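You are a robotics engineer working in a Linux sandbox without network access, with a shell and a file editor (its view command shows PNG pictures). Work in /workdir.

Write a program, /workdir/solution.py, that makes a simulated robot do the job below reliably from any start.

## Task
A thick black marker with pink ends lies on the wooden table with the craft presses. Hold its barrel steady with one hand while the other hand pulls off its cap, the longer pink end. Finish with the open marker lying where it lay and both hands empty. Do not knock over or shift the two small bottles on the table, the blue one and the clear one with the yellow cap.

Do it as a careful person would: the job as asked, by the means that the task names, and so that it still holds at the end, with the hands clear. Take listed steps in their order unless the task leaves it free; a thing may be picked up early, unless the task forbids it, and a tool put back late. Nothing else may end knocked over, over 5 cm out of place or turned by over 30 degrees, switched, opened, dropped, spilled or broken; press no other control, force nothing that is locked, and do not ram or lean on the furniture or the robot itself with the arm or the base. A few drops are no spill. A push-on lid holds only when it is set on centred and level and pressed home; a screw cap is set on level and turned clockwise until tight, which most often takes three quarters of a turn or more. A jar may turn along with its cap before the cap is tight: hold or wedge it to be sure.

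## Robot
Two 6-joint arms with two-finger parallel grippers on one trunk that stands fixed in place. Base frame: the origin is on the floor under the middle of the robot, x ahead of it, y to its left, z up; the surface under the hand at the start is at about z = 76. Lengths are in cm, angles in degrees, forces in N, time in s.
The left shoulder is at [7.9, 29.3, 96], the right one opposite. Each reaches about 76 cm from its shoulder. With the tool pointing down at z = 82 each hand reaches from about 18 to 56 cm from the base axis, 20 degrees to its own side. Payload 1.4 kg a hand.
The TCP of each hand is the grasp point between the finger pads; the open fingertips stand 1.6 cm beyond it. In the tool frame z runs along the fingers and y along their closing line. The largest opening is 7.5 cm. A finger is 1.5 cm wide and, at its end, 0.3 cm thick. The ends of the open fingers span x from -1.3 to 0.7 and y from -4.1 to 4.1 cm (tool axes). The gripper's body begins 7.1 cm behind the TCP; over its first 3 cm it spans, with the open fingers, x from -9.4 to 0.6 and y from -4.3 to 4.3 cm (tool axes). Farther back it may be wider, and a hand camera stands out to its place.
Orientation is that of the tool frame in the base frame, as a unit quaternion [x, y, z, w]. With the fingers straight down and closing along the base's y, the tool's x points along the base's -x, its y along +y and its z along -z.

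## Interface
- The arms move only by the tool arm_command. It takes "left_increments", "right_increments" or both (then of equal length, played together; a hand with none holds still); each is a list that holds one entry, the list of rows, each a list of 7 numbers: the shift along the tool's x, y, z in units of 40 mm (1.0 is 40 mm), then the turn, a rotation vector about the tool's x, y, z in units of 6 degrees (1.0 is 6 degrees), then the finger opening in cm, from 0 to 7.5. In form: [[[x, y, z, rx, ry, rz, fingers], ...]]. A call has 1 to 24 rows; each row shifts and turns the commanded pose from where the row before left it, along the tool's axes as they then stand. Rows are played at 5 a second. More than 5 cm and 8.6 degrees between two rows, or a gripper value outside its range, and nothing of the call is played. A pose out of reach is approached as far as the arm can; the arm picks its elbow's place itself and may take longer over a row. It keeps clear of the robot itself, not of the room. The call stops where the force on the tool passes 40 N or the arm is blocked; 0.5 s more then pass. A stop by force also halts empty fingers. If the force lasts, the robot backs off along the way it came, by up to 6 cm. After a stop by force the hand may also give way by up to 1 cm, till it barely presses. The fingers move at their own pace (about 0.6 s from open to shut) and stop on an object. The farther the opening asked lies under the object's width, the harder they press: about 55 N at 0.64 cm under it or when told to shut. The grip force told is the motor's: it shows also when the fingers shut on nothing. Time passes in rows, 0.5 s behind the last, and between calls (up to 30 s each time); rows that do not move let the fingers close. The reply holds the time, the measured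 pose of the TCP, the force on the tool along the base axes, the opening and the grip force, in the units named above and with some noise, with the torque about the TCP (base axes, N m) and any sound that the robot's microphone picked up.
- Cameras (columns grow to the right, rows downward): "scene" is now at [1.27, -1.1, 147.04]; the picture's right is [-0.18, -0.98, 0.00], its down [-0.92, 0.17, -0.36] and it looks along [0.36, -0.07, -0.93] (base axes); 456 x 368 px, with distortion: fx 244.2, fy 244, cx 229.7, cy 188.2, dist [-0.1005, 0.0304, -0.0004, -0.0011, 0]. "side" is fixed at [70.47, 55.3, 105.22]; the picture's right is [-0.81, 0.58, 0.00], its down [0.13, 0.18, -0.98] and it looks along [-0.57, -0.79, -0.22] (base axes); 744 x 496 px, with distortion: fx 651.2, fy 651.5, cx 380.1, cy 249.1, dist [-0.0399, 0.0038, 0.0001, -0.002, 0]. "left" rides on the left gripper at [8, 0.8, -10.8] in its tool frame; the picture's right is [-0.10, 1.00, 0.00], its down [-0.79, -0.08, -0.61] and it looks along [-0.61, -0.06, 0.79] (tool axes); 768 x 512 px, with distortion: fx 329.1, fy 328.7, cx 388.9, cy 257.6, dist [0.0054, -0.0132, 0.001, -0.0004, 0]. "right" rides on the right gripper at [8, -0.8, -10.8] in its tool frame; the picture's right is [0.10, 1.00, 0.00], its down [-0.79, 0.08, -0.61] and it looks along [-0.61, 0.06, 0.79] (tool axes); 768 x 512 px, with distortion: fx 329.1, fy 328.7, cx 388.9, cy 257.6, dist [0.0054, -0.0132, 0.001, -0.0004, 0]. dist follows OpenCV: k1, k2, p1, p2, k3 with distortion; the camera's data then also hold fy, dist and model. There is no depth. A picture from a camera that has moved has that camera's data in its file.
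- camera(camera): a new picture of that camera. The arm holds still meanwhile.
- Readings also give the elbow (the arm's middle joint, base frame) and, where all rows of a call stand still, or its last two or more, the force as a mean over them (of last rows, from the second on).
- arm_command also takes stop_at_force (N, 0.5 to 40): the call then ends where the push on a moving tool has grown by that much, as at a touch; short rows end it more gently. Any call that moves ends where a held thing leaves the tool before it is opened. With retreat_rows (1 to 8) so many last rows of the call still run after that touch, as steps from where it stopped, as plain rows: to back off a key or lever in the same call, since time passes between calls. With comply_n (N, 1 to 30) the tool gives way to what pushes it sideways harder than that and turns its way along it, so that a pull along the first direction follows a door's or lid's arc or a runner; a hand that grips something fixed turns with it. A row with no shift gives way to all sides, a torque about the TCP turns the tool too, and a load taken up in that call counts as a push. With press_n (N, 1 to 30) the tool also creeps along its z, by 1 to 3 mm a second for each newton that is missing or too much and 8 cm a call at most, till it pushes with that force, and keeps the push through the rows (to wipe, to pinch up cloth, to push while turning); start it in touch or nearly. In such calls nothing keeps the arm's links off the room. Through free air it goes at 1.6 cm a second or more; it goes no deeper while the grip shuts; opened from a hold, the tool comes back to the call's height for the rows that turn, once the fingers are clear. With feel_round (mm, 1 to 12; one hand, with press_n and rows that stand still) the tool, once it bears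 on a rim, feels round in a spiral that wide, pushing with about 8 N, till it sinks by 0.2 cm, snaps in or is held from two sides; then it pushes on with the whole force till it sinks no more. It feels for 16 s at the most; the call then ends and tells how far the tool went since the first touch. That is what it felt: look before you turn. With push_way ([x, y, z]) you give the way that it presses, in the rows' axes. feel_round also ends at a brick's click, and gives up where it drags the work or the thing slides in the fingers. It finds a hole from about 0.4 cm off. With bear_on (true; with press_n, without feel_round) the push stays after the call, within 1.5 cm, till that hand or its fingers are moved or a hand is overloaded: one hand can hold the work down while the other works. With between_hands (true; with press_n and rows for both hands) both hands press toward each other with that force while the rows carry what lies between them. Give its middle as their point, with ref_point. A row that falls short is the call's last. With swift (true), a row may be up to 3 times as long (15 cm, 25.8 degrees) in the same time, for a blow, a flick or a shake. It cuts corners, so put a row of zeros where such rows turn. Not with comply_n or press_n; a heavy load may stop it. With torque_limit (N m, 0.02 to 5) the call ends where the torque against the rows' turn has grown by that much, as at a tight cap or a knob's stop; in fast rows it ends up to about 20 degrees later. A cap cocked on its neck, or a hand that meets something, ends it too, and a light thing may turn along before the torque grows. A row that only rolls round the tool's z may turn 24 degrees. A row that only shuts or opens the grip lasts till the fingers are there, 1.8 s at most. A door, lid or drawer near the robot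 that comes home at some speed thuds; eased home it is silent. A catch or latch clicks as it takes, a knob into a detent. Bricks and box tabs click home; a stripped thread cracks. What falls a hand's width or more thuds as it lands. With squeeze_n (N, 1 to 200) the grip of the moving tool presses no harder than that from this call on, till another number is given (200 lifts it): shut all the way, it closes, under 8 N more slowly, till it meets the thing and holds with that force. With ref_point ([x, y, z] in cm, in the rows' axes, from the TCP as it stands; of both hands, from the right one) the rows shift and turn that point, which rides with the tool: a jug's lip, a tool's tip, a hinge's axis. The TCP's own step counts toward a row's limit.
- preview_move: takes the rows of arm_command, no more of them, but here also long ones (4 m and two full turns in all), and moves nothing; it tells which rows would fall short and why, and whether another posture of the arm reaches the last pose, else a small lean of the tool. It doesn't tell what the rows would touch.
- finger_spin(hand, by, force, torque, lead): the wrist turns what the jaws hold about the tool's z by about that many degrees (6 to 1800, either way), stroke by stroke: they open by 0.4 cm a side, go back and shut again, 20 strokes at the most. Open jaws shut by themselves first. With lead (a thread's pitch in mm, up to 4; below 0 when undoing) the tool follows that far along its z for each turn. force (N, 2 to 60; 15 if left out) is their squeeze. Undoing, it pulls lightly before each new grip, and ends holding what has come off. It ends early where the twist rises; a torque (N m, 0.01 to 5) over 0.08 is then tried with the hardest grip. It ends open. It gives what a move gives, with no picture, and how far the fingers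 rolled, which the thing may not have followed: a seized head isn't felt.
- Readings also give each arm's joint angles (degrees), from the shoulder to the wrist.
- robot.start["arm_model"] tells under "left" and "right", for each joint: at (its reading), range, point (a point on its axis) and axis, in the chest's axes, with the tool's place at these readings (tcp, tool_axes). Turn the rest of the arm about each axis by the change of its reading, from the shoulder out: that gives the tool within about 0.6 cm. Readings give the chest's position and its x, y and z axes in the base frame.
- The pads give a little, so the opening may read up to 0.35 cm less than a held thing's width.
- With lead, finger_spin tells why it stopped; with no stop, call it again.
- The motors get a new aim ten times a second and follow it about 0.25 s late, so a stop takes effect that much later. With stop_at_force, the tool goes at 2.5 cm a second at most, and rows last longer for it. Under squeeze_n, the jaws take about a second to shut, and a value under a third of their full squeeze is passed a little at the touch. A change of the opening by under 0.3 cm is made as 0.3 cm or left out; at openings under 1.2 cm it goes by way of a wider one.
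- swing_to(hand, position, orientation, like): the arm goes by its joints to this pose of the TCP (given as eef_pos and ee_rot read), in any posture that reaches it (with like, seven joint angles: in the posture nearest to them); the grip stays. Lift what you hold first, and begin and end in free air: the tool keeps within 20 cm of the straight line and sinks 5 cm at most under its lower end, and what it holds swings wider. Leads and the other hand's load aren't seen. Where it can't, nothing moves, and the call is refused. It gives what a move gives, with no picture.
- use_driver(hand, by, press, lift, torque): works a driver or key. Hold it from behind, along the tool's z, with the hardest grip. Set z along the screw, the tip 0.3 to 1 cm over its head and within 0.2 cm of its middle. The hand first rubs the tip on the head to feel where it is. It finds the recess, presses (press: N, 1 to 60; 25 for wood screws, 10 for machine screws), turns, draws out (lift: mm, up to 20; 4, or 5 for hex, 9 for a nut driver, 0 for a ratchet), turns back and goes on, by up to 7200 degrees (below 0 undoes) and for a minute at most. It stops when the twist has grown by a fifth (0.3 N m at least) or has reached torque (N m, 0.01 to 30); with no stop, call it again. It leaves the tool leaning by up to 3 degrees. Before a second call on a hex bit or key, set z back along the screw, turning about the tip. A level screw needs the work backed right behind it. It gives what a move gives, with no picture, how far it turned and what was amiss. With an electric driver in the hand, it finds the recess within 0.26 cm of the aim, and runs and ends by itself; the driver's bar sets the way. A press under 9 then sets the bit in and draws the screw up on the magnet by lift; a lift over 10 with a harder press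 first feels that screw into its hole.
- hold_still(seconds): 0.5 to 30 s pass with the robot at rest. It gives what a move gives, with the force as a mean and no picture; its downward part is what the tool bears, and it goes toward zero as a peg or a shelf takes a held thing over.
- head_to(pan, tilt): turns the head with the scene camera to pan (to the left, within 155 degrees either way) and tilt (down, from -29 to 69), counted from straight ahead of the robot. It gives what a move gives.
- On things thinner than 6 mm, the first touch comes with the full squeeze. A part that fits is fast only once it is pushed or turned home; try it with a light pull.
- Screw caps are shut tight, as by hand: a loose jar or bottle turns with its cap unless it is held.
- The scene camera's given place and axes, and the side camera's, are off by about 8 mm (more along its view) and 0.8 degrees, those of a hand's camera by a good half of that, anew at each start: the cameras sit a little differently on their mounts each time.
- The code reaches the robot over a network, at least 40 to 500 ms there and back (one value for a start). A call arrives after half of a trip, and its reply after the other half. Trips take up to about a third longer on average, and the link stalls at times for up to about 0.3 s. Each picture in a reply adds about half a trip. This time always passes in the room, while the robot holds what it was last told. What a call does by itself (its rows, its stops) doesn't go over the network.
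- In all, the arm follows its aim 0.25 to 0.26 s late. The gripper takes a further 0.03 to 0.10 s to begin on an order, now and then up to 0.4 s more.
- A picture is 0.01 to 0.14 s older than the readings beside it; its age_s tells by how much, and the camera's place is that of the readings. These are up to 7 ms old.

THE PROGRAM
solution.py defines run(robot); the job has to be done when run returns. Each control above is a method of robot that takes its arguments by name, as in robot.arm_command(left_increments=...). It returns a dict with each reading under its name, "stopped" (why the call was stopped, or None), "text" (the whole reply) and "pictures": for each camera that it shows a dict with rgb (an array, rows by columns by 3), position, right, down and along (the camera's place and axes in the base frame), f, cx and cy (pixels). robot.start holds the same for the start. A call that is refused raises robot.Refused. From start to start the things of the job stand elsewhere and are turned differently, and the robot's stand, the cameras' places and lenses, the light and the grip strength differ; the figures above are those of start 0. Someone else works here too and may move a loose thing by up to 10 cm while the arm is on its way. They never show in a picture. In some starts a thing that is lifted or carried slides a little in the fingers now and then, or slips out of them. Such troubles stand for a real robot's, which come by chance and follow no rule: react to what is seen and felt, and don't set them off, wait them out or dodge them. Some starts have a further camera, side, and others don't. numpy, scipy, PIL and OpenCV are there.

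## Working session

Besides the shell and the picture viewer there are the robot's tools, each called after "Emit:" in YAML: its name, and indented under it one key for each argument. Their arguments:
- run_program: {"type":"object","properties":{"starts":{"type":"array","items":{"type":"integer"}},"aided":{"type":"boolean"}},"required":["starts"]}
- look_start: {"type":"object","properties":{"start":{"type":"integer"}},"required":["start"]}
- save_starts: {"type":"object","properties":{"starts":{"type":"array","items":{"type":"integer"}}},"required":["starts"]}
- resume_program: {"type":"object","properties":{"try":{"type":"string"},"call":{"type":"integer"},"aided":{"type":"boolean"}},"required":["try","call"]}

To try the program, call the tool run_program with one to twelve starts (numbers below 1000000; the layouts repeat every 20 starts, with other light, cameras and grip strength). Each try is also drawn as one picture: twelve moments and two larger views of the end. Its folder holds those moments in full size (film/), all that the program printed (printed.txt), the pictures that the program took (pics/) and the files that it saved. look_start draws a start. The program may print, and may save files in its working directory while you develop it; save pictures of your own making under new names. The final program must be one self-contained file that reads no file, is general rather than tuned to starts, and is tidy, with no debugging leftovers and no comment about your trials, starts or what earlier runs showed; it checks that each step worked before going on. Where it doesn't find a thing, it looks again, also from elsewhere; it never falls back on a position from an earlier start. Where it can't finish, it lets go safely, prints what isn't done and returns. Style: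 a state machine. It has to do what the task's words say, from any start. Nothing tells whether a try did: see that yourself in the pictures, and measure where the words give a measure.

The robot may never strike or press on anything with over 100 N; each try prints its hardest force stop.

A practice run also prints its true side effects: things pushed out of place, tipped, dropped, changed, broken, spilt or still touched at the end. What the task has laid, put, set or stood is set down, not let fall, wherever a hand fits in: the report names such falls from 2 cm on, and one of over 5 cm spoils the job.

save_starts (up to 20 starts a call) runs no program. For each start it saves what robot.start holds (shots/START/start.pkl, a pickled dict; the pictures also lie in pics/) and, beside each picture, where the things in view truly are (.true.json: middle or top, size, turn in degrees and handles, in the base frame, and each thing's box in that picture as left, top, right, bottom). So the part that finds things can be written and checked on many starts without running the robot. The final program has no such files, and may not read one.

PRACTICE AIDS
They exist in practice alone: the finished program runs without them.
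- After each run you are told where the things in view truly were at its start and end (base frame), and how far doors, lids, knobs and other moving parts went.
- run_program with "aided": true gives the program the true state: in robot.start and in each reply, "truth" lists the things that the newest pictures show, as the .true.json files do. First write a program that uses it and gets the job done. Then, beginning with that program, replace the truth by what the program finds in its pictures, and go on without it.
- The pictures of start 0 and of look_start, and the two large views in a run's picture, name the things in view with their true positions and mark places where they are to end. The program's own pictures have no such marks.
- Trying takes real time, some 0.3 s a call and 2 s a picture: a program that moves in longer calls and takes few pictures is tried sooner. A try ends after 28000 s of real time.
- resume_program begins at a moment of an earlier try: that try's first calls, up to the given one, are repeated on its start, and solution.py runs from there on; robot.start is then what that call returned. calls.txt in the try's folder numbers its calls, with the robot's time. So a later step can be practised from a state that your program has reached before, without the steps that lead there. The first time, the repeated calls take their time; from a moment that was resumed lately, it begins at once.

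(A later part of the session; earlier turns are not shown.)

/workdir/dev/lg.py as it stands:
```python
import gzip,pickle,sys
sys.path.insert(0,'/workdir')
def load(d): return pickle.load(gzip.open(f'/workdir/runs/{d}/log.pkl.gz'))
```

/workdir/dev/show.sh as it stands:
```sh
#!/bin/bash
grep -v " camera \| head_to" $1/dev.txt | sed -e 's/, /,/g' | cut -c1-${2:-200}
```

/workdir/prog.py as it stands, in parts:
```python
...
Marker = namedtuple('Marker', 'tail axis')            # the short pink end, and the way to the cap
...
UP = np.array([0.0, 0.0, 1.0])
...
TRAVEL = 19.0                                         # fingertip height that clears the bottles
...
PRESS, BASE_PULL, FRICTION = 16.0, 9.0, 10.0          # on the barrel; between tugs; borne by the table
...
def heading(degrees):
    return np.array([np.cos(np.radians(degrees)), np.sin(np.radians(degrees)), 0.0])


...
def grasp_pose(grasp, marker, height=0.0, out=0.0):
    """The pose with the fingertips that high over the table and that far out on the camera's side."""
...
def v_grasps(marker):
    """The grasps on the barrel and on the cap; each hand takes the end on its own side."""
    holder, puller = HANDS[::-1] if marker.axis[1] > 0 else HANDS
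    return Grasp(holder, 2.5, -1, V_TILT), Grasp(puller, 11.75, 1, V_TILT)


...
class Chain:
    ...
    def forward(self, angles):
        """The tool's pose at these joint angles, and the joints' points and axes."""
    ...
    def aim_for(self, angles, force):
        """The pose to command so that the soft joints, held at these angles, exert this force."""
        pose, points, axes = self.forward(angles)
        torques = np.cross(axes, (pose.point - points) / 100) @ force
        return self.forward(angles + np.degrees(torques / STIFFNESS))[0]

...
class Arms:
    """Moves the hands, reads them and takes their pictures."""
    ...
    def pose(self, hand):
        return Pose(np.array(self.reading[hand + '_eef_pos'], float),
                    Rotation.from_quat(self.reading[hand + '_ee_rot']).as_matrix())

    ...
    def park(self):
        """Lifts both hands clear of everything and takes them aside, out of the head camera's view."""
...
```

```bash
cd /workdir; dev/show.sh runs/013_start72 170 | head -48
```

```text
CALIBRATE
  3 t4.1 n16 L[31.79,49.98,96.76] F[-4.7,-3.4,-2.1] g7.5 R[31.75,-49.91,96.69] F[-6.5,5.2,-3.1] g7.5  art [33.0,6.1,77.0]/180/90
SURVEY
  6 t5.2 n1 L[32.03,49.99,96.57] F[-3.4,-2.6,-1.4] g7.5 R[32.1,-49.98,96.6] F[-3.8,3.1,-2.5] g7.5  art [33.0,6.1,77.0]/180/90
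  marker [34.27  8.7  76.95] yaw -0.4 True {'blue': array([ 37.6,-17. ]),'yellow': array([40.6,28. ])} off home 0.00 0.0
DECIDE
   State.CARRY (Grasp(hand='right',along=5.0,side=-1,tilt=0.0),array([32.  , 9.65,76.95])) [-3.  5.  0.]
DISTURB [27.88 14.98 76.95] 5.52711266960311
CARRY
  9 t11.7 n22 R[34.12,-0.63,97.19] F[-7.6,-9.5,-5.4] g7.5  art [33.0,6.1,77.0]/180/90 cap[33.0,11.2,77.0]/180/90
  sight right (array([33.49, 6.31,76.95]),'yaw 4.4 pitch 0.0','d 2.52 4.8')
  11 t13.4 n5 R[33.59,3.81,86.71] F[-1.0,-1.6,0.3] g4.2  art [33.0,6.1,77.0]/180/90 cap[33.0,11.2,77.0]/180/90
  sight right (array([33.5 , 6.89,76.95]),'yaw 4.3 pitch 0.0','d 0.57 0.2')
  13 t15.4 n6 R[33.4,5.76,81.41] F[-4.8,-6.8,0.0] g4.2  art [33.0,6.1,77.0]/180/90 cap[33.0,11.2,77.0]/180/90
  14 t16.4 n2 R[33.67,6.17,79.89] F[-1.6,-3.1,0.8] g4.2  art [33.0,6.1,77.0]/180/90 cap[33.0,11.2,77.0]/180/90
  15 t18.8 n9 R[33.86,6.21,78.04] F[2.4,4.4,7.1] g4.2  art [33.0,6.1,77.0]/180/90 cap[33.0,11.2,77.0]/180/90
  16 t20.2 n4 R[33.82,6.16,78.15] F[-3.1,-4.9,2.0] g4.2  art [33.0,6.1,77.0]/180/90 cap[33.0,11.2,77.0]/180/90
  17 t21.7 n3 R[33.79,6.17,78.14] F[-2.4,-3.2,1.0] g1.86  art [33.3,6.1,77.0]/180/90 cap[33.3,11.2,77.0]/180/90
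  18 t25.3 n15 R[27.26,11.93,78.68] F[-3.1,-8.6,0.7] g1.86  art [26.9,11.6,77.5]/-175/91 cap[26.4,16.7,77.4]/-175/91
  19 t26.1 n1 R[27.33,12.38,78.75] F[-2.2,-6.4,0.3] g1.86  art [26.9,12.1,77.5]/-175/90 cap[26.4,17.2,77.5]/-175/90
  20 t27.7 n5 R[27.27,12.53,78.21] F[-0.8,-2.7,5.0] g1.86  art [26.8,12.2,77.0]/-174/90 cap[26.3,17.3,77.0]/-174/90
  21 t28.8 n3 R[27.26,12.54,78.28] F[0.4,-0.1,1.3] g1.86  art [26.8,12.2,77.0]/-174/90 cap[26.3,17.3,77.0]/-174/90
  22 t30.0 n3 R[27.19,12.38,78.29] F[-2.5,-6.1,1.4] g2.56  art [26.7,12.2,77.0]/-172/89 cap[26.0,17.3,77.0]/-172/89
  23 t31.4 n3 R[27.17,12.45,78.3] F[1.3,0.1,0.5] g4.16  art [26.7,12.2,77.0]/-172/90 cap[26.0,17.3,77.0]/-172/90
  24 t33.6 n13 L[32.07,50.05,96.59] F[-2.3,-1.5,-1.8] g7.5 R[27.1,12.09,87.02] F[2.7,7.6,-0.8] g4.16  art [26.7,12.2,77.0]/-172/90 cap[26.0,17.3,77.0]/-172/90
  25 t38.6 n22 L[32.02,50.01,96.6] F[-6.2,-6.2,-2.7] g7.5 R[32.14,-50.02,96.6] F[-4.4,3.7,-2.8] g7.47  art [26.7,12.2,77.0]/-172/90
CARRY
  26 t43.3 n22 R[34.22,-0.52,96.91] F[-4.1,-6.2,-2.4] g7.47  art [26.7,12.2,77.0]/-172/90 cap[26.0,17.3,77.0]/-172/90
  sight right (array([26.83,11.88,76.95]),'yaw 11.1 pitch 0.0','d 8.15 11.5')
  !! Setback('the marker is no longer where it was')
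RECOVER
SURVEY
  28 t47.5 n17 L[32.06,50.02,96.62] F[-4.5,-3.4,-1.7] g7.5 R[32.42,-49.57,96.49] F[-3.5,1.3,-2.1] g7.47  art [26.7,12.2,77.0]/-172/90
  marker [27.8  14.89 76.95] yaw 7.9 True {'blue': array([ 37.6,-17. ]),'yellow': array([40.6,28. ])} off home 0.00 0.0
DECIDE
   State.REACH (Grasp(hand='right',along=5.0,side=-1,tilt=0.0),array([32.  , 9.65,76.95])) [-3.66  4.54  0.  ]
REACH
  31 t54.4 n24 L[26.09,28.67,92.92] F[0.5,1.6,2.3] g7.5 R[29.74,3.14,93.64] F[1.4,-0.3,1.9] g7.47  art [26.7,12.2,77.0]/-172/90 cap[26.0,17.3,77.0]/-172/90
  32 t55.1 n1 L[26.05,28.72,91.12] F[0.2,0.4,1.9] g7.5 R[29.74,3.14,91.79] F[0.8,0.9,1.5] g7.47  art [26.7,12.2,77.0]/-172/90 cap[26.0,17.3,77.0]/-172/90
  sight right (array([27.75,12.77,76.96]),'yaw 10.4 pitch -0.9','d 2.12 2.6')
  sight left (array([25.93,12.75,75.64]),'yaw 3.1 pitch 3.3','d 2.83 4.8')
  35 t58.8 n12 L[25.54,18.67,83.47] F[-1.1,-1.3,3.1] g4.2 R[28.22,8.64,84.36] F[1.8,0.6,3.5] g4.16  art [26.7,12.2,77.0]/-172/90 cap[26.0,17.3,77.0]/-172/90
  sight right (array([27.46,12.9 ,77.28]),'yaw 10.4 pitch -0.8','d 0.32 0.0')
  sight left (array([26.94,12.58,76.73]),'yaw 3.8 pitch 2.7','d 1.02 0.7')
  38 t61.8 n8 L[26.68,18.28,80.69] F[-0.4,1.9,2.3] g4.2 R[28.19,9.5,81.02] F[1.5,-0.7,2.3] g4.16  art [26.7,12.2,77.0]/-172/90 cap[26.0,17.3,77.0]/-172/90
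  sight right (array([27.27,12.94,77.31]),'yaw 10.5 pitch -0.7','d 0.20 0.0')
  sight left (array([26.73,12.45,76.68]),'yaw 3.4 pitch 2.6','d 0.25 0.4')
  41 t64.0 n4 L[26.29,18.08,78.9] F[-1.2,0.6,2.0] g4.2 R[27.85,9.52,79.18] F[-0.5,-2.3,3.0] g4.16  art [26.7,12.2,77.0]/-172/90 cap[26.0,17.3,77.0]/-172/90
```

```bash
cd /workdir; python3 - <<'E'
import sys; sys.path.insert(0,'/workdir/dev')
from lg import *
L=load('013_start70')
for i in (49,50,51,57,59,60,62,64):
    r=L[i][2]; t=[l for l in r['text'].split('\n') if not l.split(':')[0] in r]
    print(i,r['left_joint angles'],r['right_joint angles'],r['stopped'],t)
print(L[0][2]['arm_model']['left']['range'],L[0][2]['arm_model']['right']['range'])
import glob,os
for d in sorted(glob.glob('/workdir/runs/01*')):
    L=load(os.path.basename(d))
    for i,(n,kw,r) in enumerate(L[1:],1):
        if n=='arm_command':
            t=[l for l in r['text'].split('\n') if not l.split(':')[0] in r]
            if t and d[-2:]!='70' and d[-10:-7]!='010': print(os.path.basename(d),i,t)
E
```

```text
49 [52.5, 18.2, 0.0, 147.0, -21.3, 85.7, -5.1] [32.5, 30.3, 0.0, 119.4, 30.3, 52.5, -90.0] None []
50 [52.5, 18.2, 0.0, 146.8, -20.7, 85.8, -5.3] [32.6, 30.3, 0.0, 119.8, 29.7, 53.0, -89.7] None []
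51 [52.5, 18.2, 0.0, 146.8, -20.7, 85.8, -5.3] [32.3, 30.3, 0.0, 119.8, 29.7, 53.2, -89.7] None []
57 [52.6, 18.9, 0.0, 145.9, -23.3, 85.8, -5.5] [30.8, 29.2, 0.0, 120.2, 29.8, 56.7, -90.2] None []
59 [52.4, 12.5, 0.0, 153.7, -31.4, 86.1, -5.4] [28.6, 28.1, 0.0, 120.0, 31.0, 65.7, -89.8] None []
60 [53.1, 11.3, 0.0, 154.6, -31.1, 86.8, -5.4] [28.6, 28.0, 0.0, 119.6, 31.6, 67.0, -89.9] None []
62 [53.2, 11.3, 0.0, 154.7, -31.2, 86.8, -5.5] [29.0, 28.9, 0.0, 119.1, 32.8, 66.2, -90.2] None []
64 [53.2, 11.3, 0.0, 154.7, -31.2, 86.9, -5.5] [29.1, 28.4, 0.0, 119.1, 32.8, 66.2, -90.2] None []
[[-148.0, 173.0], [-88.0, 118.0], [0.0, 0.0], [2.0, 175.0], [-88.0, 88.0], [2.0, 178.0], [-118.0, 118.0]] [[-148.0, 173.0], [-88.0, 118.0], [0.0, 0.0], [2.0, 175.0], [-88.0, 88.0], [2.0, 178.0], [-118.0, 118.0]]
```

```bash
cd /workdir; python3 - <<'E'
import sys; sys.path.insert(0,'/workdir/dev')
from lg import *
L=load('013_start70')
base=set(L[49][2])
for i in (50,51,57,59,60,62,64):
    r=L[i][2]; print(i,{k:r[k] for k in r if k not in base})
import glob,os
for d in sorted(glob.glob('/workdir/runs/01*')):
    L=load(os.path.basename(d))
    for i,(n,kw,r) in enumerate(L[1:],1):
        if n=='arm_command' and d[-2:]!='70':
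            x={k:r[k] for k in r if k not in base and k!='heard'}
            if x: print(os.path.basename(d),i,x)
E
```

```text
50 {'left hand out of reach, approached as far as the arm can': "row 5 (row 5: the arm would meet the robot's body; short by 0.6 cm and 1.0 degrees)", "right joints allow a turn about the tool's z of": [220.0, -20.0]}
51 {'left hand out of reach, approached as far as the arm can': "row 1 (row 1: the arm would meet the robot's body; short by 2.6 cm and 5.0 degrees)", "right joints allow a turn about the tool's z of": [220.0, -20.0]}
57 {'left hand out of reach, approached as far as the arm can': "row 1 (row 1: the arm would meet the robot's body; short by 3.8 cm and 8.0 degrees)", "right joints allow a turn about the tool's z of": [220.0, -20.0]}
59 {}
60 {'left hand out of reach, approached as far as the arm can': "row 3 (row 3: the arm would meet the robot's body; short by 0.6 cm and 1.0 degrees)", "right joints allow a turn about the tool's z of": [220.0, -20.0]}
62 {"right joints allow a turn about the tool's z of": [220.0, -20.0]}
64 {'left hand out of reach, approached as far as the arm can': "row 1 (row 1: the arm would meet the robot's body; short by 0.4 cm and 1.0 degrees)"}
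010_start0 3 {"right joints allow a turn about the tool's z of": [90.0, -150.0]}
010_start0 4 {"right joints allow a turn about the tool's z of": [160.0, -80.0]}
010_start0 7 {"right joints allow a turn about the tool's z of": [160.0, -80.0]}
010_start0 10 {"right joints allow a turn about the tool's z of": [190.0, -50.0]}
010_start0 13 {"right joints allow a turn about the tool's z of": [170.0, -70.0]}
010_start0 16 {"right joints allow a turn about the tool's z of": [170.0, -70.0]}
010_start0 19 {"right joints allow a turn about the tool's z of": [170.0, -70.0]}
010_start0 20 {"right joints allow a turn about the tool's z of": [170.0, -70.0]}
010_start0 21 {"right joints allow a turn about the tool's z of": [170.0, -70.0], 'stopped in row 9 (right hand)': "the force on the tool changed by as much as was asked; the commanded pose now lies on the row's line, as far along as the tool got"}
010_start0 22 {"right joints allow a turn about the tool's z of": [170.0, -70.0]}
010_start0 23 {'stopped in row 5 (left hand)': "the force on the tool changed by as much as was asked; the commanded pose now lies on the row's line, as far along as the tool got"}
010_start0 24 {'stopped in row 6 (left hand)': "the force on the tool changed by as much as was asked; the commanded pose now lies on the row's line, as far along as the tool got"}
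010_start0 26 {"right joints allow a turn about the tool's z of": [170.0, -70.0]}
010_start0 27 {"right joints allow a turn about the tool's z of": [170.0, -70.0]}
010_start0 28 {"right joints allow a turn about the tool's z of": [170.0, -70.0]}
010_start0 29 {"right joints allow a turn about the tool's z of": [170.0, -70.0]}
010_start0 31 {"right joints allow a turn about the tool's z of": [170.0, -70.0]}
010_start0 32 {"right joints allow a turn about the tool's z of": [170.0, -70.0]}
010_start0 33 {"right joints allow a turn about the tool's z of": [170.0, -70.0], 'stopped in row 4 (right hand)': "the force on the tool changed by as much as was asked; the commanded pose now lies on the row's line, as far along as the tool got"}
010_start0 34 {'stopped in row 4 (left hand)': "the force on the tool changed by as much as was asked; the commanded pose now lies on the row's line, as far along as the tool got"}
010_start0 35 {"right joints allow a turn about the tool's z of": [170.0, -70.0]}
010_start0 36 {"right joints allow a turn about the tool's z of": [170.0, -70.0]}
010_start0 37 {"right joints allow a turn about the tool's z of": [170.0, -70.0]}
010_start0 38 {"right joints allow a turn about the tool's z of": [160.0, -80.0]}
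010_start1 3 {"right joints allow a turn about the tool's z of": [160.0, -80.0]}
010_start1 6 {"right joints allow a turn about the tool's z of": [160.0, -80.0]}
010_start1 9 {"right joints allow a turn about the tool's z of": [160.0, -70.0]}
010_start1 11 {"right joints allow a turn about the tool's z of": [170.0, -70.0]}
010_start1 13 {"right joints allow a turn about the tool's z of": [170.0, -70.0]}
010_start1 14 {"right joints allow a turn about the tool's z of": [160.0, -70.0]}
010_start1 15 {"right joints allow a turn about the tool's z of": [170.0, -70.0], 'stopped in row 11 (right hand)': "the force on the tool changed by as much as was asked; the commanded pose now lies on the row's line, as far along as the tool got"}
010_start1 16 {"right joints allow a turn about the tool's z of": [170.0, -70.0], 'stopped in row 2 (right hand)': "the force on the tool changed by as much as was asked; the commanded pose now lies on the row's line, as far along as the tool got"}
010_start1 17 {"right joints allow a turn about the tool's z of": [170.0, -70.0]}
010_start1 18 {"right joints allow a turn about the tool's z of": [160.0, -80.0]}
010_start1 19 {"right joints allow a turn about the tool's z of": [160.0, -80.0]}
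010_start1 20 {"right joints allow a turn about the tool's z of": [160.0, -80.0], 'stopped in row 5 (right hand)': "the force on the tool changed by as much as was asked; the commanded pose now lies on the row's line, as far along as the tool got"}
010_start1 21 {"right joints allow a turn about the tool's z of": [160.0, -80.0]}
010_start1 22 {"right joints allow a turn about the tool's z of": [160.0, -80.0]}
010_start1 23 {"right joints allow a turn about the tool's z of": [160.0, -80.0]}
010_start1 24 {"right joints allow a turn about the tool's z of": [160.0, -80.0]}
010_start1 27 {"right joints allow a turn about the tool's z of": [180.0, -60.0]}
010_start1 30 {"right joints allow a turn about the tool's z of": [170.0, -70.0]}
010_start1 33 {"right joints allow a turn about the tool's z of": [170.0, -70.0]}
010_start1 36 {"right joints allow a turn about the tool's z of": [170.0, -70.0]}
010_start1 37 {"right joints allow a turn about the tool's z of": [170.0, -70.0]}
010_start1 38 {"right joints allow a turn about the tool's z of": [170.0, -70.0], 'stopped in row 9 (right hand)': "the force on the tool changed by as much as was asked; the commanded pose now lies on the row's line, as far along as the tool got"}
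010_start1 39 {"right joints allow a turn about the tool's z of": [170.0, -70.0]}
010_start1 40 {'stopped in row 7 (left hand)': "the force on the tool changed by as much as was asked; the commanded pose now lies on the row's line, as far along as the tool got"}
010_start1 42 {"right joints allow a turn about the tool's z of": [170.0, -80.0]}
010_start1 43 {"right joints allow a turn about the tool's z of": [170.0, -80.0]}
010_start1 44 {"right joints allow a turn about the tool's z of": [170.0, -80.0]}
010_start1 45 {"right joints allow a turn about the tool's z of": [170.0, -80.0]}
010_start1 46 {"right joints allow a turn about the tool's z of": [170.0, -80.0]}
010_start1 47 {"right joints allow a turn about the tool's z of": [170.0, -80.0]}
010_start1 48 {"right joints allow a turn about the tool's z of": [170.0, -80.0]}
010_start1 50 {"right joints allow a turn about the tool's z of": [170.0, -70.0]}
010_start1 51 {"right joints allow a turn about the tool's z of": [170.0, -70.0]}
010_start1 52 {"right joints allow a turn about the tool's z of": [170.0, -70.0], 'stopped in row 7 (right hand)': "the force on the tool changed by as much as was asked; the commanded pose now lies on the row's line, as far along as the tool got"}
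010_start1 53 {'stopped in row 6 (left hand)': "the force on the tool changed by as much as was asked; the commanded pose now lies on the row's line, as far along as the tool got"}
010_start1 54 {"right joints allow a turn about the tool's z of": [170.0, -70.0]}
010_start1 55 {"right joints allow a turn about the tool's z of": [170.0, -70.0]}
010_start1 56 {"right joints allow a turn about the tool's z of": [160.0, -80.0]}
010_start1 57 {"right joints allow a turn about the tool's z of": [160.0, -80.0]}
010_start1 60 {"right joints allow a turn about the tool's z of": [160.0, -80.0]}
010_start1 62 {"right joints allow a turn about the tool's z of": [160.0, -80.0]}
010_start1 64 {"right joints allow a turn about the tool's z of": [160.0, -80.0]}
010_start1 65 {"right joints allow a turn about the tool's z of": [160.0, -80.0]}
010_start1 66 {"right joints allow a turn about the tool's z of": [160.0, -80.0], 'stopped in row 6 (right hand)': "the force on the tool changed by as much as was asked; the commanded pose now lies on the row's line, as far along as the tool got"}
010_start1 67 {"right joints allow a turn about the tool's z of": [160.0, -80.0], 'stopped in row 8 (right hand)': "the force on the tool changed by as much as was asked; the commanded pose now lies on the row's line, as far along as the tool got"}
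010_start1 68 {"right joints allow a turn about the tool's z of": [160.0, -80.0], 'stopped in row 3 (right hand)': "the force on the tool changed by as much as was asked; the commanded pose now lies on the row's line, as far along as the tool got"}
010_start1 69 {"right joints allow a turn about the tool's z of": [160.0, -80.0]}
010_start1 70 {"right joints allow a turn about the tool's z of": [170.0, -70.0]}
010_start1 71 {"right joints allow a turn about the tool's z of": [170.0, -70.0]}
010_start1 72 {"right joints allow a turn about the tool's z of": [170.0, -70.0], 'stopped in row 3 (right hand)': "the force on the tool changed by as much as was asked; the commanded pose now lies on the row's line, as far along as the tool got"}
010_start1 73 {"right joints allow a turn about the tool's z of": [170.0, -70.0], 'stopped in row 4 (right hand)': "the force on the tool changed by as much as was asked; the commanded pose now lies on the row's line, as far along as the tool got"}
010_start1 74 {"right joints allow a turn about the tool's z of": [170.0, -70.0]}
010_start1 75 {"right joints allow a turn about the tool's z of": [170.0, -70.0]}
010_start1 76 {"right joints allow a turn about the tool's z of": [170.0, -70.0]}
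010_start1 77 {"right joints allow a turn about the tool's z of": [160.0, -80.0]}
011_start21 3 {"right joints allow a turn about the tool's z of": [70.0, -170.0]}
011_start21 4 {"right joints allow a turn about the tool's z of": [160.0, -80.0]}
011_start21 7 {"right joints allow a turn about the tool's z of": [160.0, -80.0]}
011_start21 10 {"right joints allow a turn about the tool's z of": [160.0, -70.0]}
011_start21 12 {"right joints allow a turn about the tool's z of": [170.0, -70.0]}
011_start21 14 {"right joints allow a turn about the tool's z of": [170.0, -70.0]}
011_start21 15 {"right joints allow a turn about the tool's z of": [170.0, -70.0]}
011_start21 16 {"right joints allow a turn about the tool's z of": [170.0, -70.0]}
011_start21 17 {"right joints allow a turn about the tool's z of": [170.0, -70.0]}
011_start21 18 {"right joints allow a turn about the tool's z of": [160.0, -80.0]}
011_start21 19 {"right joints allow a turn about the tool's z of": [160.0, -80.0]}
011_start21 20 {"right joints allow a turn about the tool's z of": [160.0, -80.0]}
011_start21 21 {"right joints allow a turn about the tool's z of": [160.0, -80.0]}
011_start21 22 {"right joints allow a turn about the tool's z of": [160.0, -80.0]}
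011_start21 23 {"right joints allow a turn about the tool's z of": [160.0, -80.0]}
011_start21 24 {"right joints allow a turn about the tool's z of": [160.0, -80.0]}
011_start21 27 {"right joints allow a turn about the tool's z of": [190.0, -60.0]}
011_start21 30 {"right joints allow a turn about the tool's z of": [170.0, -70.0]}
011_start21 33 {"right joints allow a turn about the tool's z of": [170.0, -70.0]}
011_start21 36 {"right joints allow a turn about the tool's z of": [170.0, -70.0]}
011_start21 37 {"right joints allow a turn about the tool's z of": [170.0, -70.0]}
011_start21 38 {"right joints allow a turn about the tool's z of": [170.0, -70.0]}
011_start21 39 {"right joints allow a turn about the tool's z of": [170.0, -70.0]}
011_start21 42 {"right joints allow a turn about the tool's z of": [170.0, -60.0]}
011_start21 43 {"right joints allow a turn about the tool's z of": [70.0, -50.0]}
011_start21 44 {"right joints allow a turn about the tool's z of": [80.0, -50.0]}
011_start21 45 {"right joints allow a turn about the tool's z of": [170.0, -50.0]}
011_start21 46 {"right joints allow a turn about the tool's z of": [170.0, -60.0]}
011_start21 48 {"right joints allow a turn about the tool's z of": [170.0, -70.0]}
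011_start21 49 {"right joints allow a turn about the tool's z of": [170.0, -70.0]}
011_start21 50 {"right joints allow a turn about the tool's z of": [170.0, -70.0]}
011_start21 52 {"right joints allow a turn about the tool's z of": [170.0, -70.0]}
011_start21 53 {"right joints allow a turn about the tool's z of": [170.0, -70.0]}
011_start21 54 {"right joints allow a turn about the tool's z of": [170.0, -70.0]}
011_start21 55 {"right joints allow a turn about the tool's z of": [160.0, -80.0]}
011_start21 58 {"right joints allow a turn about the tool's z of": [160.0, -80.0]}
011_start21 60 {"right joints allow a turn about the tool's z of": [170.0, -70.0]}
011_start21 62 {"right joints allow a turn about the tool's z of": [160.0, -80.0]}
011_start21 63 {"right joints allow a turn about the tool's z of": [160.0, -80.0]}
011_start21 64 {"right joints allow a turn about the tool's z of": [160.0, -80.0]}
011_start21 65 {"right joints allow a turn about the tool's z of": [160.0, -80.0]}
011_start21 66 {"right joints allow a turn about the tool's z of": [170.0, -70.0]}
011_start21 67 {"right joints allow a turn about the tool's z of": [170.0, -70.0]}
011_start21 68 {"right joints allow a turn about the tool's z of": [170.0, -70.0]}
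011_start21 69 {"right joints allow a turn about the tool's z of": [170.0, -70.0]}
011_start21 70 {"right joints allow a turn about the tool's z of": [170.0, -70.0]}
011_start21 71 {"right joints allow a turn about the tool's z of": [30.0, -70.0]}
011_start21 72 {"right joints allow a turn about the tool's z of": [160.0, -80.0]}
011_start24 3 {"right joints allow a turn about the tool's z of": [90.0, -160.0]}
011_start24 4 {"right joints allow a turn about the tool's z of": [160.0, -80.0]}
011_start24 7 {"right joints allow a turn about the tool's z of": [160.0, -80.0]}
011_start24 10 {"right joints allow a turn about the tool's z of": [190.0, -60.0]}
011_start24 13 {"right joints allow a turn about the tool's z of": [170.0, -70.0]}
011_start24 16 {"right joints allow a turn about the tool's z of": [170.0, -70.0]}
011_start24 19 {"right joints allow a turn about the tool's z of": [170.0, -70.0]}
011_start24 20 {"right joints allow a turn about the tool's z of": [170.0, -70.0]}
011_start24 21 {"right joints allow a turn about the tool's z of": [170.0, -70.0]}
011_start24 22 {"right joints allow a turn about the tool's z of": [170.0, -70.0]}
011_start24 25 {"right joints allow a turn about the tool's z of": [170.0, -70.0]}
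011_start24 26 {"right joints allow a turn about the tool's z of": [170.0, -70.0]}
< truncated lines 147-608 >
...start61 57 {"right joints allow a turn about the tool's z of": [170.0, -70.0]}
013_start61 60 {"right joints allow a turn about the tool's z of": [170.0, -70.0]}
013_start61 61 {"right joints allow a turn about the tool's z of": [170.0, -70.0]}
013_start61 62 {"right joints allow a turn about the tool's z of": [170.0, -70.0]}
013_start61 63 {"right joints allow a turn about the tool's z of": [170.0, -70.0]}
013_start61 64 {"right joints allow a turn about the tool's z of": [170.0, -70.0]}
013_start61 68 {"right joints allow a turn about the tool's z of": [60.0, -30.0]}
013_start61 69 {"right joints allow a turn about the tool's z of": [60.0, -30.0]}
013_start61 70 {"right joints allow a turn about the tool's z of": [60.0, -30.0]}
013_start61 71 {"right joints allow a turn about the tool's z of": [60.0, -30.0]}
013_start61 72 {"right joints allow a turn about the tool's z of": [60.0, -30.0]}
013_start61 73 {"right joints allow a turn about the tool's z of": [60.0, -30.0]}
013_start61 74 {"right joints allow a turn about the tool's z of": [60.0, -30.0]}
013_start61 75 {"right joints allow a turn about the tool's z of": [60.0, -30.0]}
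013_start61 76 {"right joints allow a turn about the tool's z of": [60.0, -30.0]}
013_start61 78 {"right joints allow a turn about the tool's z of": [170.0, -70.0]}
013_start61 79 {"right joints allow a turn about the tool's z of": [170.0, -70.0]}
013_start61 80 {"right joints allow a turn about the tool's z of": [170.0, -70.0]}
013_start61 81 {"right joints allow a turn about the tool's z of": [170.0, -70.0]}
013_start61 84 {"right joints allow a turn about the tool's z of": [170.0, -70.0]}
013_start61 85 {"right joints allow a turn about the tool's z of": [170.0, -70.0]}
013_start61 86 {"right joints allow a turn about the tool's z of": [170.0, -70.0]}
013_start61 87 {"right joints allow a turn about the tool's z of": [160.0, -80.0]}
013_start61 90 {"right joints allow a turn about the tool's z of": [160.0, -80.0]}
013_start61 92 {"right joints allow a turn about the tool's z of": [160.0, -80.0]}
013_start61 94 {"right joints allow a turn about the tool's z of": [160.0, -80.0]}
013_start61 95 {"right joints allow a turn about the tool's z of": [160.0, -80.0]}
013_start61 96 {"right joints allow a turn about the tool's z of": [160.0, -80.0]}
013_start61 97 {"right joints allow a turn about the tool's z of": [160.0, -80.0]}
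013_start61 98 {"right joints allow a turn about the tool's z of": [160.0, -80.0]}
013_start61 99 {"right joints allow a turn about the tool's z of": [130.0, -110.0]}
013_start61 100 {"right joints allow a turn about the tool's z of": [130.0, -110.0]}
013_start61 101 {"right joints allow a turn about the tool's z of": [130.0, -110.0]}
013_start61 102 {"right joints allow a turn about the tool's z of": [130.0, -110.0]}
013_start61 103 {"right joints allow a turn about the tool's z of": [130.0, -110.0]}
013_start61 104 {"right joints allow a turn about the tool's z of": [130.0, -110.0]}
013_start61 105 {"right joints allow a turn about the tool's z of": [130.0, -110.0]}
013_start61 106 {"right joints allow a turn about the tool's z of": [160.0, -80.0]}
013_start63 3 {"right joints allow a turn about the tool's z of": [160.0, -80.0]}
013_start63 6 {"right joints allow a turn about the tool's z of": [160.0, -80.0]}
013_start63 9 {"right joints allow a turn about the tool's z of": [0.0, -70.0]}
013_start63 11 {"right joints allow a turn about the tool's z of": [170.0, -70.0]}
013_start63 13 {"right joints allow a turn about the tool's z of": [170.0, -70.0]}
013_start63 14 {"right joints allow a turn about the tool's z of": [170.0, -70.0]}
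013_start63 15 {"right joints allow a turn about the tool's z of": [170.0, -70.0]}
013_start63 16 {"right joints allow a turn about the tool's z of": [170.0, -70.0]}
013_start63 17 {"right joints allow a turn about the tool's z of": [170.0, -70.0]}
013_start63 18 {"right joints allow a turn about the tool's z of": [170.0, -70.0]}
013_start63 19 {"right joints allow a turn about the tool's z of": [170.0, -70.0]}
013_start63 20 {"right joints allow a turn about the tool's z of": [170.0, -70.0]}
013_start63 21 {"right joints allow a turn about the tool's z of": [170.0, -70.0]}
013_start63 22 {"right joints allow a turn about the tool's z of": [170.0, -70.0]}
013_start63 23 {"right joints allow a turn about the tool's z of": [170.0, -70.0]}
013_start63 24 {'right hand out of reach, approached as far as the arm can': 'row 11 (row 11: joint 4 at its end (1 is at the shoulder); short by 0.9 cm and 0.0 degrees)', "right joints allow a turn about the tool's z of": [0.0, -70.0]}
013_start63 25 {"right joints allow a turn about the tool's z of": [160.0, -80.0]}
013_start63 26 {"right joints allow a turn about the tool's z of": [190.0, -50.0]}
013_start63 28 {"right joints allow a turn about the tool's z of": [190.0, -50.0]}
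013_start63 29 {"right joints allow a turn about the tool's z of": [160.0, -80.0]}
013_start63 32 {"right joints allow a turn about the tool's z of": [190.0, -50.0]}
013_start63 35 {"right joints allow a turn about the tool's z of": [180.0, -60.0]}
013_start63 38 {"right joints allow a turn about the tool's z of": [180.0, -60.0]}
013_start63 41 {"right joints allow a turn about the tool's z of": [180.0, -60.0]}
013_start63 42 {"right joints allow a turn about the tool's z of": [180.0, -60.0]}
013_start63 43 {"right joints allow a turn about the tool's z of": [180.0, -60.0]}
013_start63 44 {"right joints allow a turn about the tool's z of": [180.0, -60.0]}
013_start63 45 {"right joints allow a turn about the tool's z of": [180.0, -60.0]}
013_start63 49 {"right joints allow a turn about the tool's z of": [180.0, -60.0]}
013_start63 50 {"right joints allow a turn about the tool's z of": [180.0, -60.0]}
013_start63 51 {"right joints allow a turn about the tool's z of": [180.0, -60.0]}
013_start63 52 {"right joints allow a turn about the tool's z of": [180.0, -60.0]}
013_start63 53 {"right joints allow a turn about the tool's z of": [180.0, -60.0]}
013_start63 54 {"right joints allow a turn about the tool's z of": [180.0, -60.0]}
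013_start63 55 {"right joints allow a turn about the tool's z of": [180.0, -60.0]}
013_start63 56 {"right joints allow a turn about the tool's z of": [180.0, -60.0]}
013_start63 58 {"right joints allow a turn about the tool's z of": [180.0, -60.0]}
013_start63 59 {"right joints allow a turn about the tool's z of": [180.0, -60.0]}
013_start63 60 {"right joints allow a turn about the tool's z of": [180.0, -60.0]}
013_start63 61 {"right joints allow a turn about the tool's z of": [180.0, -60.0]}
013_start63 64 {"right joints allow a turn about the tool's z of": [180.0, -60.0]}
013_start63 65 {"right joints allow a turn about the tool's z of": [180.0, -60.0]}
013_start63 66 {"right joints allow a turn about the tool's z of": [180.0, -60.0]}
013_start63 67 {"right joints allow a turn about the tool's z of": [160.0, -80.0]}
013_start66 3 {"right joints allow a turn about the tool's z of": [160.0, -80.0]}
013_start66 6 {"right joints allow a turn about the tool's z of": [160.0, -80.0]}
013_start66 9 {"right joints allow a turn about the tool's z of": [0.0, -70.0]}
013_start66 11 {"right joints allow a turn about the tool's z of": [160.0, -80.0]}
013_start66 13 {"right joints allow a turn about the tool's z of": [160.0, -80.0]}
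013_start66 14 {"right joints allow a turn about the tool's z of": [160.0, -80.0]}
013_start66 15 {"right joints allow a turn about the tool's z of": [160.0, -80.0]}
013_start66 16 {"right joints allow a turn about the tool's z of": [160.0, -80.0]}
013_start66 17 {"right joints allow a turn about the tool's z of": [160.0, -80.0]}
013_start66 18 {"right joints allow a turn about the tool's z of": [180.0, -60.0]}
013_start66 19 {"right joints allow a turn about the tool's z of": [180.0, -50.0]}
013_start66 20 {"right joints allow a turn about the tool's z of": [180.0, -50.0]}
013_start66 21 {"right joints allow a turn about the tool's z of": [180.0, -50.0]}
013_start66 22 {"right joints allow a turn about the tool's z of": [180.0, -50.0]}
013_start66 23 {"right joints allow a turn about the tool's z of": [180.0, -50.0]}
013_start66 24 {"right joints allow a turn about the tool's z of": [0.0, -50.0]}
013_start66 25 {"right joints allow a turn about the tool's z of": [160.0, -80.0]}
013_start66 26 {"right joints allow a turn about the tool's z of": [190.0, -50.0]}
013_start66 28 {"right joints allow a turn about the tool's z of": [190.0, -50.0]}
013_start66 29 {"right joints allow a turn about the tool's z of": [160.0, -80.0]}
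013_start66 32 {'left hand out of reach, approached as far as the arm can': 'row 19 (row 19: joint 4 at its end (1 is at the shoulder); short by 0.9 cm and 1.0 degrees)'}
013_start66 47 {"right joints allow a turn about the tool's z of": [160.0, -80.0]}
013_start66 48 {"right joints allow a turn about the tool's z of": [160.0, -80.0]}
013_start66 51 {"right joints allow a turn about the tool's z of": [190.0, -60.0]}
013_start66 54 {"right joints allow a turn about the tool's z of": [170.0, -70.0]}
013_start66 57 {"right joints allow a turn about the tool's z of": [170.0, -70.0]}
013_start66 60 {"right joints allow a turn about the tool's z of": [170.0, -70.0]}
013_start66 61 {"right joints allow a turn about the tool's z of": [170.0, -70.0]}
013_start66 62 {"right joints allow a turn about the tool's z of": [170.0, -70.0]}
013_start66 63 {"right joints allow a turn about the tool's z of": [170.0, -70.0]}
013_start66 64 {"right joints allow a turn about the tool's z of": [170.0, -70.0]}
013_start66 68 {"right joints allow a turn about the tool's z of": [170.0, -70.0]}
013_start66 69 {"right joints allow a turn about the tool's z of": [170.0, -70.0]}
013_start66 70 {"right joints allow a turn about the tool's z of": [170.0, -70.0]}
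013_start66 71 {"right joints allow a turn about the tool's z of": [170.0, -70.0]}
013_start66 72 {"right joints allow a turn about the tool's z of": [170.0, -70.0]}
013_start66 74 {"right joints allow a turn about the tool's z of": [170.0, -70.0]}
013_start66 75 {"right joints allow a turn about the tool's z of": [170.0, -70.0]}
013_start66 76 {"right joints allow a turn about the tool's z of": [170.0, -70.0]}
013_start66 77 {"right joints allow a turn about the tool's z of": [170.0, -70.0]}
013_start66 80 {"right joints allow a turn about the tool's z of": [170.0, -70.0]}
013_start66 81 {"right joints allow a turn about the tool's z of": [170.0, -70.0]}
013_start66 82 {"right joints allow a turn about the tool's z of": [170.0, -70.0]}
013_start66 83 {"right joints allow a turn about the tool's z of": [160.0, -80.0]}
013_start66 101 {'left hand out of reach, approached as far as the arm can': 'row 13 (row 13: joint 4 at its end (1 is at the shoulder); short by 1.6 cm and 0.0 degrees)', "right joints allow a turn about the tool's z of": [160.0, -80.0]}
013_start66 102 {"right joints allow a turn about the tool's z of": [160.0, -80.0]}
013_start72 3 {"right joints allow a turn about the tool's z of": [160.0, -80.0]}
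013_start72 6 {"right joints allow a turn about the tool's z of": [160.0, -80.0]}
013_start72 9 {'right hand out of reach, approached as far as the arm can': 'row 21 (row 21: joint 4 at its end (1 is at the shoulder); short by 2.5 cm and 4.0 degrees)', "right joints allow a turn about the tool's z of": [10.0, -80.0]}
013_start72 11 {"right joints allow a turn about the tool's z of": [160.0, -70.0]}
013_start72 13 {"right joints allow a turn about the tool's z of": [160.0, -80.0]}
013_start72 14 {"right joints allow a turn about the tool's z of": [160.0, -80.0]}
013_start72 15 {"right joints allow a turn about the tool's z of": [160.0, -80.0]}
013_start72 16 {"right joints allow a turn about the tool's z of": [160.0, -80.0]}
013_start72 17 {"right joints allow a turn about the tool's z of": [160.0, -80.0]}
013_start72 18 {"right joints allow a turn about the tool's z of": [150.0, -80.0]}
013_start72 19 {"right joints allow a turn about the tool's z of": [150.0, -80.0]}
013_start72 20 {"right joints allow a turn about the tool's z of": [150.0, -80.0]}
013_start72 21 {"right joints allow a turn about the tool's z of": [150.0, -80.0]}
013_start72 22 {"right joints allow a turn about the tool's z of": [150.0, -80.0]}
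013_start72 23 {"right joints allow a turn about the tool's z of": [150.0, -80.0]}
013_start72 24 {'right hand out of reach, approached as far as the arm can': 'row 8 (row 8: joint 4 at its end (1 is at the shoulder); short by 1.5 cm and 0.0 degrees)', "right joints allow a turn about the tool's z of": [0.0, -80.0]}
013_start72 25 {"right joints allow a turn about the tool's z of": [160.0, -80.0]}
013_start72 26 {'right hand out of reach, approached as far as the arm can': 'row 21 (row 21: joint 4 at its end (1 is at the shoulder); short by 2.5 cm and 4.0 degrees)', "right joints allow a turn about the tool's z of": [10.0, -80.0]}
013_start72 28 {"right joints allow a turn about the tool's z of": [160.0, -80.0]}
013_start72 31 {"right joints allow a turn about the tool's z of": [170.0, -70.0]}
013_start72 32 {"right joints allow a turn about the tool's z of": [170.0, -70.0]}
013_start72 35 {"right joints allow a turn about the tool's z of": [160.0, -70.0]}
013_start72 38 {"right joints allow a turn about the tool's z of": [160.0, -80.0]}
013_start72 41 {"right joints allow a turn about the tool's z of": [160.0, -80.0]}
013_start72 42 {"right joints allow a turn about the tool's z of": [160.0, -80.0]}
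013_start72 43 {"right joints allow a turn about the tool's z of": [160.0, -80.0]}
013_start72 44 {"right joints allow a turn about the tool's z of": [160.0, -80.0]}
013_start72 45 {"right joints allow a turn about the tool's z of": [160.0, -80.0]}
013_start72 49 {"right joints allow a turn about the tool's z of": [160.0, -50.0]}
013_start72 50 {"right joints allow a turn about the tool's z of": [160.0, -50.0]}
013_start72 51 {"right joints allow a turn about the tool's z of": [160.0, -50.0]}
013_start72 52 {"right joints allow a turn about the tool's z of": [160.0, -50.0]}
013_start72 53 {"right joints allow a turn about the tool's z of": [160.0, -50.0]}
013_start72 54 {"right joints allow a turn about the tool's z of": [160.0, -40.0]}
013_start72 56 {"right joints allow a turn about the tool's z of": [160.0, -80.0]}
013_start72 57 {"right joints allow a turn about the tool's z of": [160.0, -80.0]}
013_start72 58 {"right joints allow a turn about the tool's z of": [160.0, -80.0]}
013_start72 59 {"right joints allow a turn about the tool's z of": [160.0, -80.0]}
013_start72 62 {"right joints allow a turn about the tool's z of": [160.0, -80.0]}
013_start72 63 {"right joints allow a turn about the tool's z of": [160.0, -80.0]}
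013_start72 64 {"right joints allow a turn about the tool's z of": [160.0, -80.0]}
013_start72 65 {"right joints allow a turn about the tool's z of": [160.0, -80.0]}
```

```bash
cd /workdir; cat > /tmp/exp.py <<'E'

def run(robot):
    import time
    arms=Arms(robot); arms.park()
    def solve(ch,goal):
        def miss(a):
            p=ch.forward(a)[0]; return np.r_[p.point-goal.point,20*Rotation.from_matrix(p.axes@goal.axes.T).as_rotvec()]
        lo,hi=ch.limits[:,0]+1,ch.limits[:,1]-1
        f=least_squares(miss,np.clip(ch.rest,lo+1,hi-1),bounds=(lo,hi),max_nfev=30); return f.x if np.abs(f.fun).max()<.2 else None
    def row(a,b):
        return np.r_[(b.point-a.point)@a.axes/4,Rotation.from_matrix(a.axes.T@b.axes).as_rotvec(degrees=True)/6,7.5].tolist()
    def prev(hand,poses):
        p=[arms.pose(hand)]+poses
        return robot.preview_move(**{hand+'_increments':[[row(a,b) for a,b in zip(p,p[1:])]]})
    out=open('map.txt','w'); shown=set()
    for yaw in (0,20,-20,35):
        for y in (-8,1,10):
            line=f'yaw {yaw} y {y}: '
            for x in (24,27,30,33,38,44):
                ax=heading(90+yaw); m=Marker(np.array([x,y,76.95])-5.85*ax,ax); line+=f' x{x}:'
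                for g in v_grasps(m):
                    ch=arms.chains[g.hand]; a=solve(ch,grasp_pose(g,m))
                    if a is None: line+='-';continue
                    F=lambda f:(-PRESS*UP-max(f-FRICTION,0)*ax) if g.side<0 else f*ax
                    poses=[grasp_pose(g,m,TRAVEL,8),grasp_pose(g,m,13.5,1),grasp_pose(g,m)]+[ch.aim_for(a,F(f)) for f in (9,20,29,37,45)]
                    r=prev(g.hand,poses); t=r['text']
                    import re
                    k=re.search(r'row (\d+)',t); line+=k.group(1) if k else '.'
                    key=re.sub(r'[\d.\-]+','#',t)[:90]
                    if key not in shown and len(shown)<4: shown.add(key); print({k:v for k,v in r.items() if k!='text'},repr(t),file=out)
            print(line,file=out,flush=True)
E
cat prog.py /tmp/exp.py > solution.py
```

```text
(no output)
```

Emit:
run_program:
  starts: [3]
  aided: true

```text
start 3: the program ran to its end; ended at 48 s after 144 calls; force stops 0; side effects: none; picture: runs/014_start3/film.png
truly, at the start (base frame, cm): art marker middle [38.0, 1.1, 77.0], turned 180.0 degrees; ink refill bottle middle [45.7, -41.4, 82.4], turned 154.0 degrees; sample bottle middle [44.0, 20.0, 80.1], turned 180.0 degrees; lid middle [44.0, 20.0, 83.8], turned 180.0 degrees; marker cap middle [38.0, 6.2, 77.0], turned 180.0 degrees; gift tag middle [57.0, 21.0, 76.0], turned -94.0 degrees; stamp card middle [57.0, 33.0, 76.0], turned -89.0 degrees; mushroom postcard middle [60.0, 7.5, 76.0], turned -180.0 degrees; lid middle [45.7, -41.4, 88.3], turned 154.0 degrees; gift tag middle [68.0, 21.0, 76.0], turned -85.0 degrees; cat postcard middle [60.0, -5.0, 76.0], turned 179.0 degrees; carded strawberry bag middle [60.0, -19.5, 76.2], turned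 -91.0 degrees; red ink pad middle [56.0, 48.0, 76.7], turned -90.0 degrees; stamp card middle [68.0, 33.0, 76.0], turned -93.0 degrees; carded bear bag middle [60.0, -32.0, 76.2], turned -92.0 degrees
truly, at the end (base frame, cm): art marker middle [38.0, 1.1, 77.0], turned 180.0 degrees; ink refill bottle middle [45.7, -41.4, 82.4], turned 154.0 degrees; sample bottle middle [44.0, 20.0, 80.1], turned 180.0 degrees; lid middle [45.7, -41.4, 88.3], turned 154.0 degrees; heart badge middle [55.5, -46.5, 76.3], turned 161.0 degrees; red ink pad middle [56.0, 48.0, 76.7], turned -90.0 degrees; mushroom badge middle [55.5, -55.0, 76.3], turned 151.0 degrees; cloud sticker pack middle [36.0, 76.6, 76.9], turned -90.0 degrees; lid middle [44.0, 20.0, 83.8], turned 180.0 degrees; finished work tray middle [40.0, -77.0, 77.7], turned -90.0 degrees; stamp card middle [57.0, 33.0, 76.0], turned -89.0 degrees; fish badge middle [64.0, -46.5, 76.3], turned 155.0 degrees; cat badge middle [64.0, -55.0, 76.3], turned -166.0 degrees; pencil middle [63.0, 59.0, 76.3], turned 178.0 degrees; restock tray middle [36.0, 82.0, 77.0], turned -90.0 degrees; carded bear bag middle [60.0, -32.0, 76.2], turned -92.0 degrees
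```

```bash
cd /workdir; cut -c1-900 runs/014_start3/map.txt
```

```text
{'stopped': None, 'right hand would fall short': "row 4, 5, 6, 7, 8 (row 4: the arm would meet the robot's body; short by 4.0 cm and 8.0 degrees; no clear posture reaches the last pose from here)", 'truth': [{'name': 'art marker', 'centre': [38.0, 1.1, 77.0], 'size': [2.0, 2.0, 12.2], 'yaw': 180.0, 'tilt': 90, 'foot_top_z': [76.0, 78.0]}, {'name': 'ink refill bottle', 'centre': [45.7, -41.4, 82.4], 'size': [5.6, 5.6, 12.8], 'yaw': 154.0, 'tilt': 0, 'foot_top_z': [76.0, 88.8]}, {'name': 'sample bottle', 'centre': [44.0, 20.0, 80.1], 'size': [4.0, 4.0, 8.3], 'yaw': 180.0, 'tilt': 0, 'foot_top_z': [76.0, 84.3]}, {'name': 'lid', 'centre': [45.7, -41.4, 88.3], 'size': [2.8, 2.8, 1.6], 'yaw': 154.0, 'tilt': 0, 'foot_top_z': [87.5, 89.1]}, {'name': 'heart badge', 'centre': [55.5, -46.5, 76.3], 'size': [5.8, 5.8, 0.6], 'yaw': 161.0, 'tilt': 0, 'foot_top_z': [76.0, 76.6]}, {'name': 'red ink pad',
{'stopped': None, 'left hand would fall short': "row 4, 5, 6, 7, 8 (row 4: the arm would meet the robot's body; short by 2.1 cm and 4.0 degrees; no clear posture reaches the last pose from here)", 'truth': [{'name': 'art marker', 'centre': [38.0, 1.1, 77.0], 'size': [2.0, 2.0, 12.2], 'yaw': 180.0, 'tilt': 90, 'foot_top_z': [76.0, 78.0]}, {'name': 'ink refill bottle', 'centre': [45.7, -41.4, 82.4], 'size': [5.6, 5.6, 12.8], 'yaw': 154.0, 'tilt': 0, 'foot_top_z': [76.0, 88.8]}, {'name': 'sample bottle', 'centre': [44.0, 20.0, 80.1], 'size': [4.0, 4.0, 8.3], 'yaw': 180.0, 'tilt': 0, 'foot_top_z': [76.0, 84.3]}, {'name': 'lid', 'centre': [45.7, -41.4, 88.3], 'size': [2.8, 2.8, 1.6], 'yaw': 154.0, 'tilt': 0, 'foot_top_z': [87.5, 89.1]}, {'name': 'heart badge', 'centre': [55.5, -46.5, 76.3], 'size': [5.8, 5.8, 0.6], 'yaw':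 161.0, 'tilt': 0, 'foot_top_z': [76.0, 76.6]}, {'name': 'red ink pad', 
{'stopped': None, 'right hand would fall short': "row 5, 6, 7, 8 (row 5: the arm would meet the robot's body; short by 2.0 cm and 5.0 degrees; no clear posture reaches the last pose from here)", 'truth': [{'name': 'art marker', 'centre': [38.0, 1.1, 77.0], 'size': [2.0, 2.0, 12.2], 'yaw': 180.0, 'tilt': 90, 'foot_top_z': [76.0, 78.0]}, {'name': 'ink refill bottle', 'centre': [45.7, -41.4, 82.4], 'size': [5.6, 5.6, 12.8], 'yaw': 154.0, 'tilt': 0, 'foot_top_z': [76.0, 88.8]}, {'name': 'sample bottle', 'centre': [44.0, 20.0, 80.1], 'size': [4.0, 4.0, 8.3], 'yaw': 180.0, 'tilt': 0, 'foot_top_z': [76.0, 84.3]}, {'name': 'lid', 'centre': [45.7, -41.4, 88.3], 'size': [2.8, 2.8, 1.6], 'yaw': 154.0, 'tilt': 0, 'foot_top_z': [87.5, 89.1]}, {'name': 'heart badge', 'centre': [55.5, -46.5, 76.3], 'size': [5.8, 5.8, 0.6], 'yaw': 161.0, 'tilt': 0, 'foot_top_z': [76.0, 76.6]}, {'name': 'red ink pad', 'c
{'stopped': None, 'left hand would fall short': "row 6, 7, 8 (row 6: the arm would meet the robot's body; short by 4.9 cm and 10.0 degrees; no clear posture reaches the last pose from here)", 'truth': [{'name': 'art marker', 'centre': [38.0, 1.1, 77.0], 'size': [2.0, 2.0, 12.2], 'yaw': 180.0, 'tilt': 90, 'foot_top_z': [76.0, 78.0]}, {'name': 'ink refill bottle', 'centre': [45.7, -41.4, 82.4], 'size': [5.6, 5.6, 12.8], 'yaw': 154.0, 'tilt': 0, 'foot_top_z': [76.0, 88.8]}, {'name': 'sample bottle', 'centre': [44.0, 20.0, 80.1], 'size': [4.0, 4.0, 8.3], 'yaw': 180.0, 'tilt': 0, 'foot_top_z': [76.0, 84.3]}, {'name': 'lid', 'centre': [45.7, -41.4, 88.3], 'size': [2.8, 2.8, 1.6], 'yaw': 154.0, 'tilt': 0, 'foot_top_z': [87.5, 89.1]}, {'name': 'heart badge', 'centre': [55.5, -46.5, 76.3], 'size': [5.8, 5.8, 0.6], 'yaw': 161.0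, 'tilt': 0, 'foot_top_z': [76.0, 76.6]}, {'name': 'red ink pad', 'cent
yaw 0 y -8:  x24:44 x27:56 x30:77 x33:.. x38:.. x44:..
yaw 0 y 1:  x24:44 x27:56 x30:67 x33:8. x38:.. x44:..
yaw 0 y 10:  x24:44 x27:67 x30:7. x33:.. x38:.. x44:..
yaw 20 y -8:  x24:.3 x27:.4 x30:.5 x33:.6 x38:.8 x44:1.
yaw 20 y 1:  x24:43 x27:.4 x30:.5 x33:.6 x38:.7 x44:1.
yaw 20 y 10:  x24:43 x27:.4 x30:.5 x33:.6 x38:.8 x44:1.
yaw -20 y -8:  x24:3. x27:4. x30:5. x33:6. x38:7. x44:.1
yaw -20 y 1:  x24:3. x27:4. x30:5. x33:6. x38:7. x44:.1
yaw -20 y 10:  x24:3. x27:4. x30:6. x33:71 x38:81 x44:.1
yaw 35 y -8:  x24:.3 x27:13 x30:14 x33:15 x38:16 x44:18
yaw 35 y 1:  x24:.1 x27:.3 x30:.4 x33:15 x38:16 x44:18
yaw 35 y 10:  x24:.- x27:.3 x30:.4 x33:.4 x38:15 x44:-8
```

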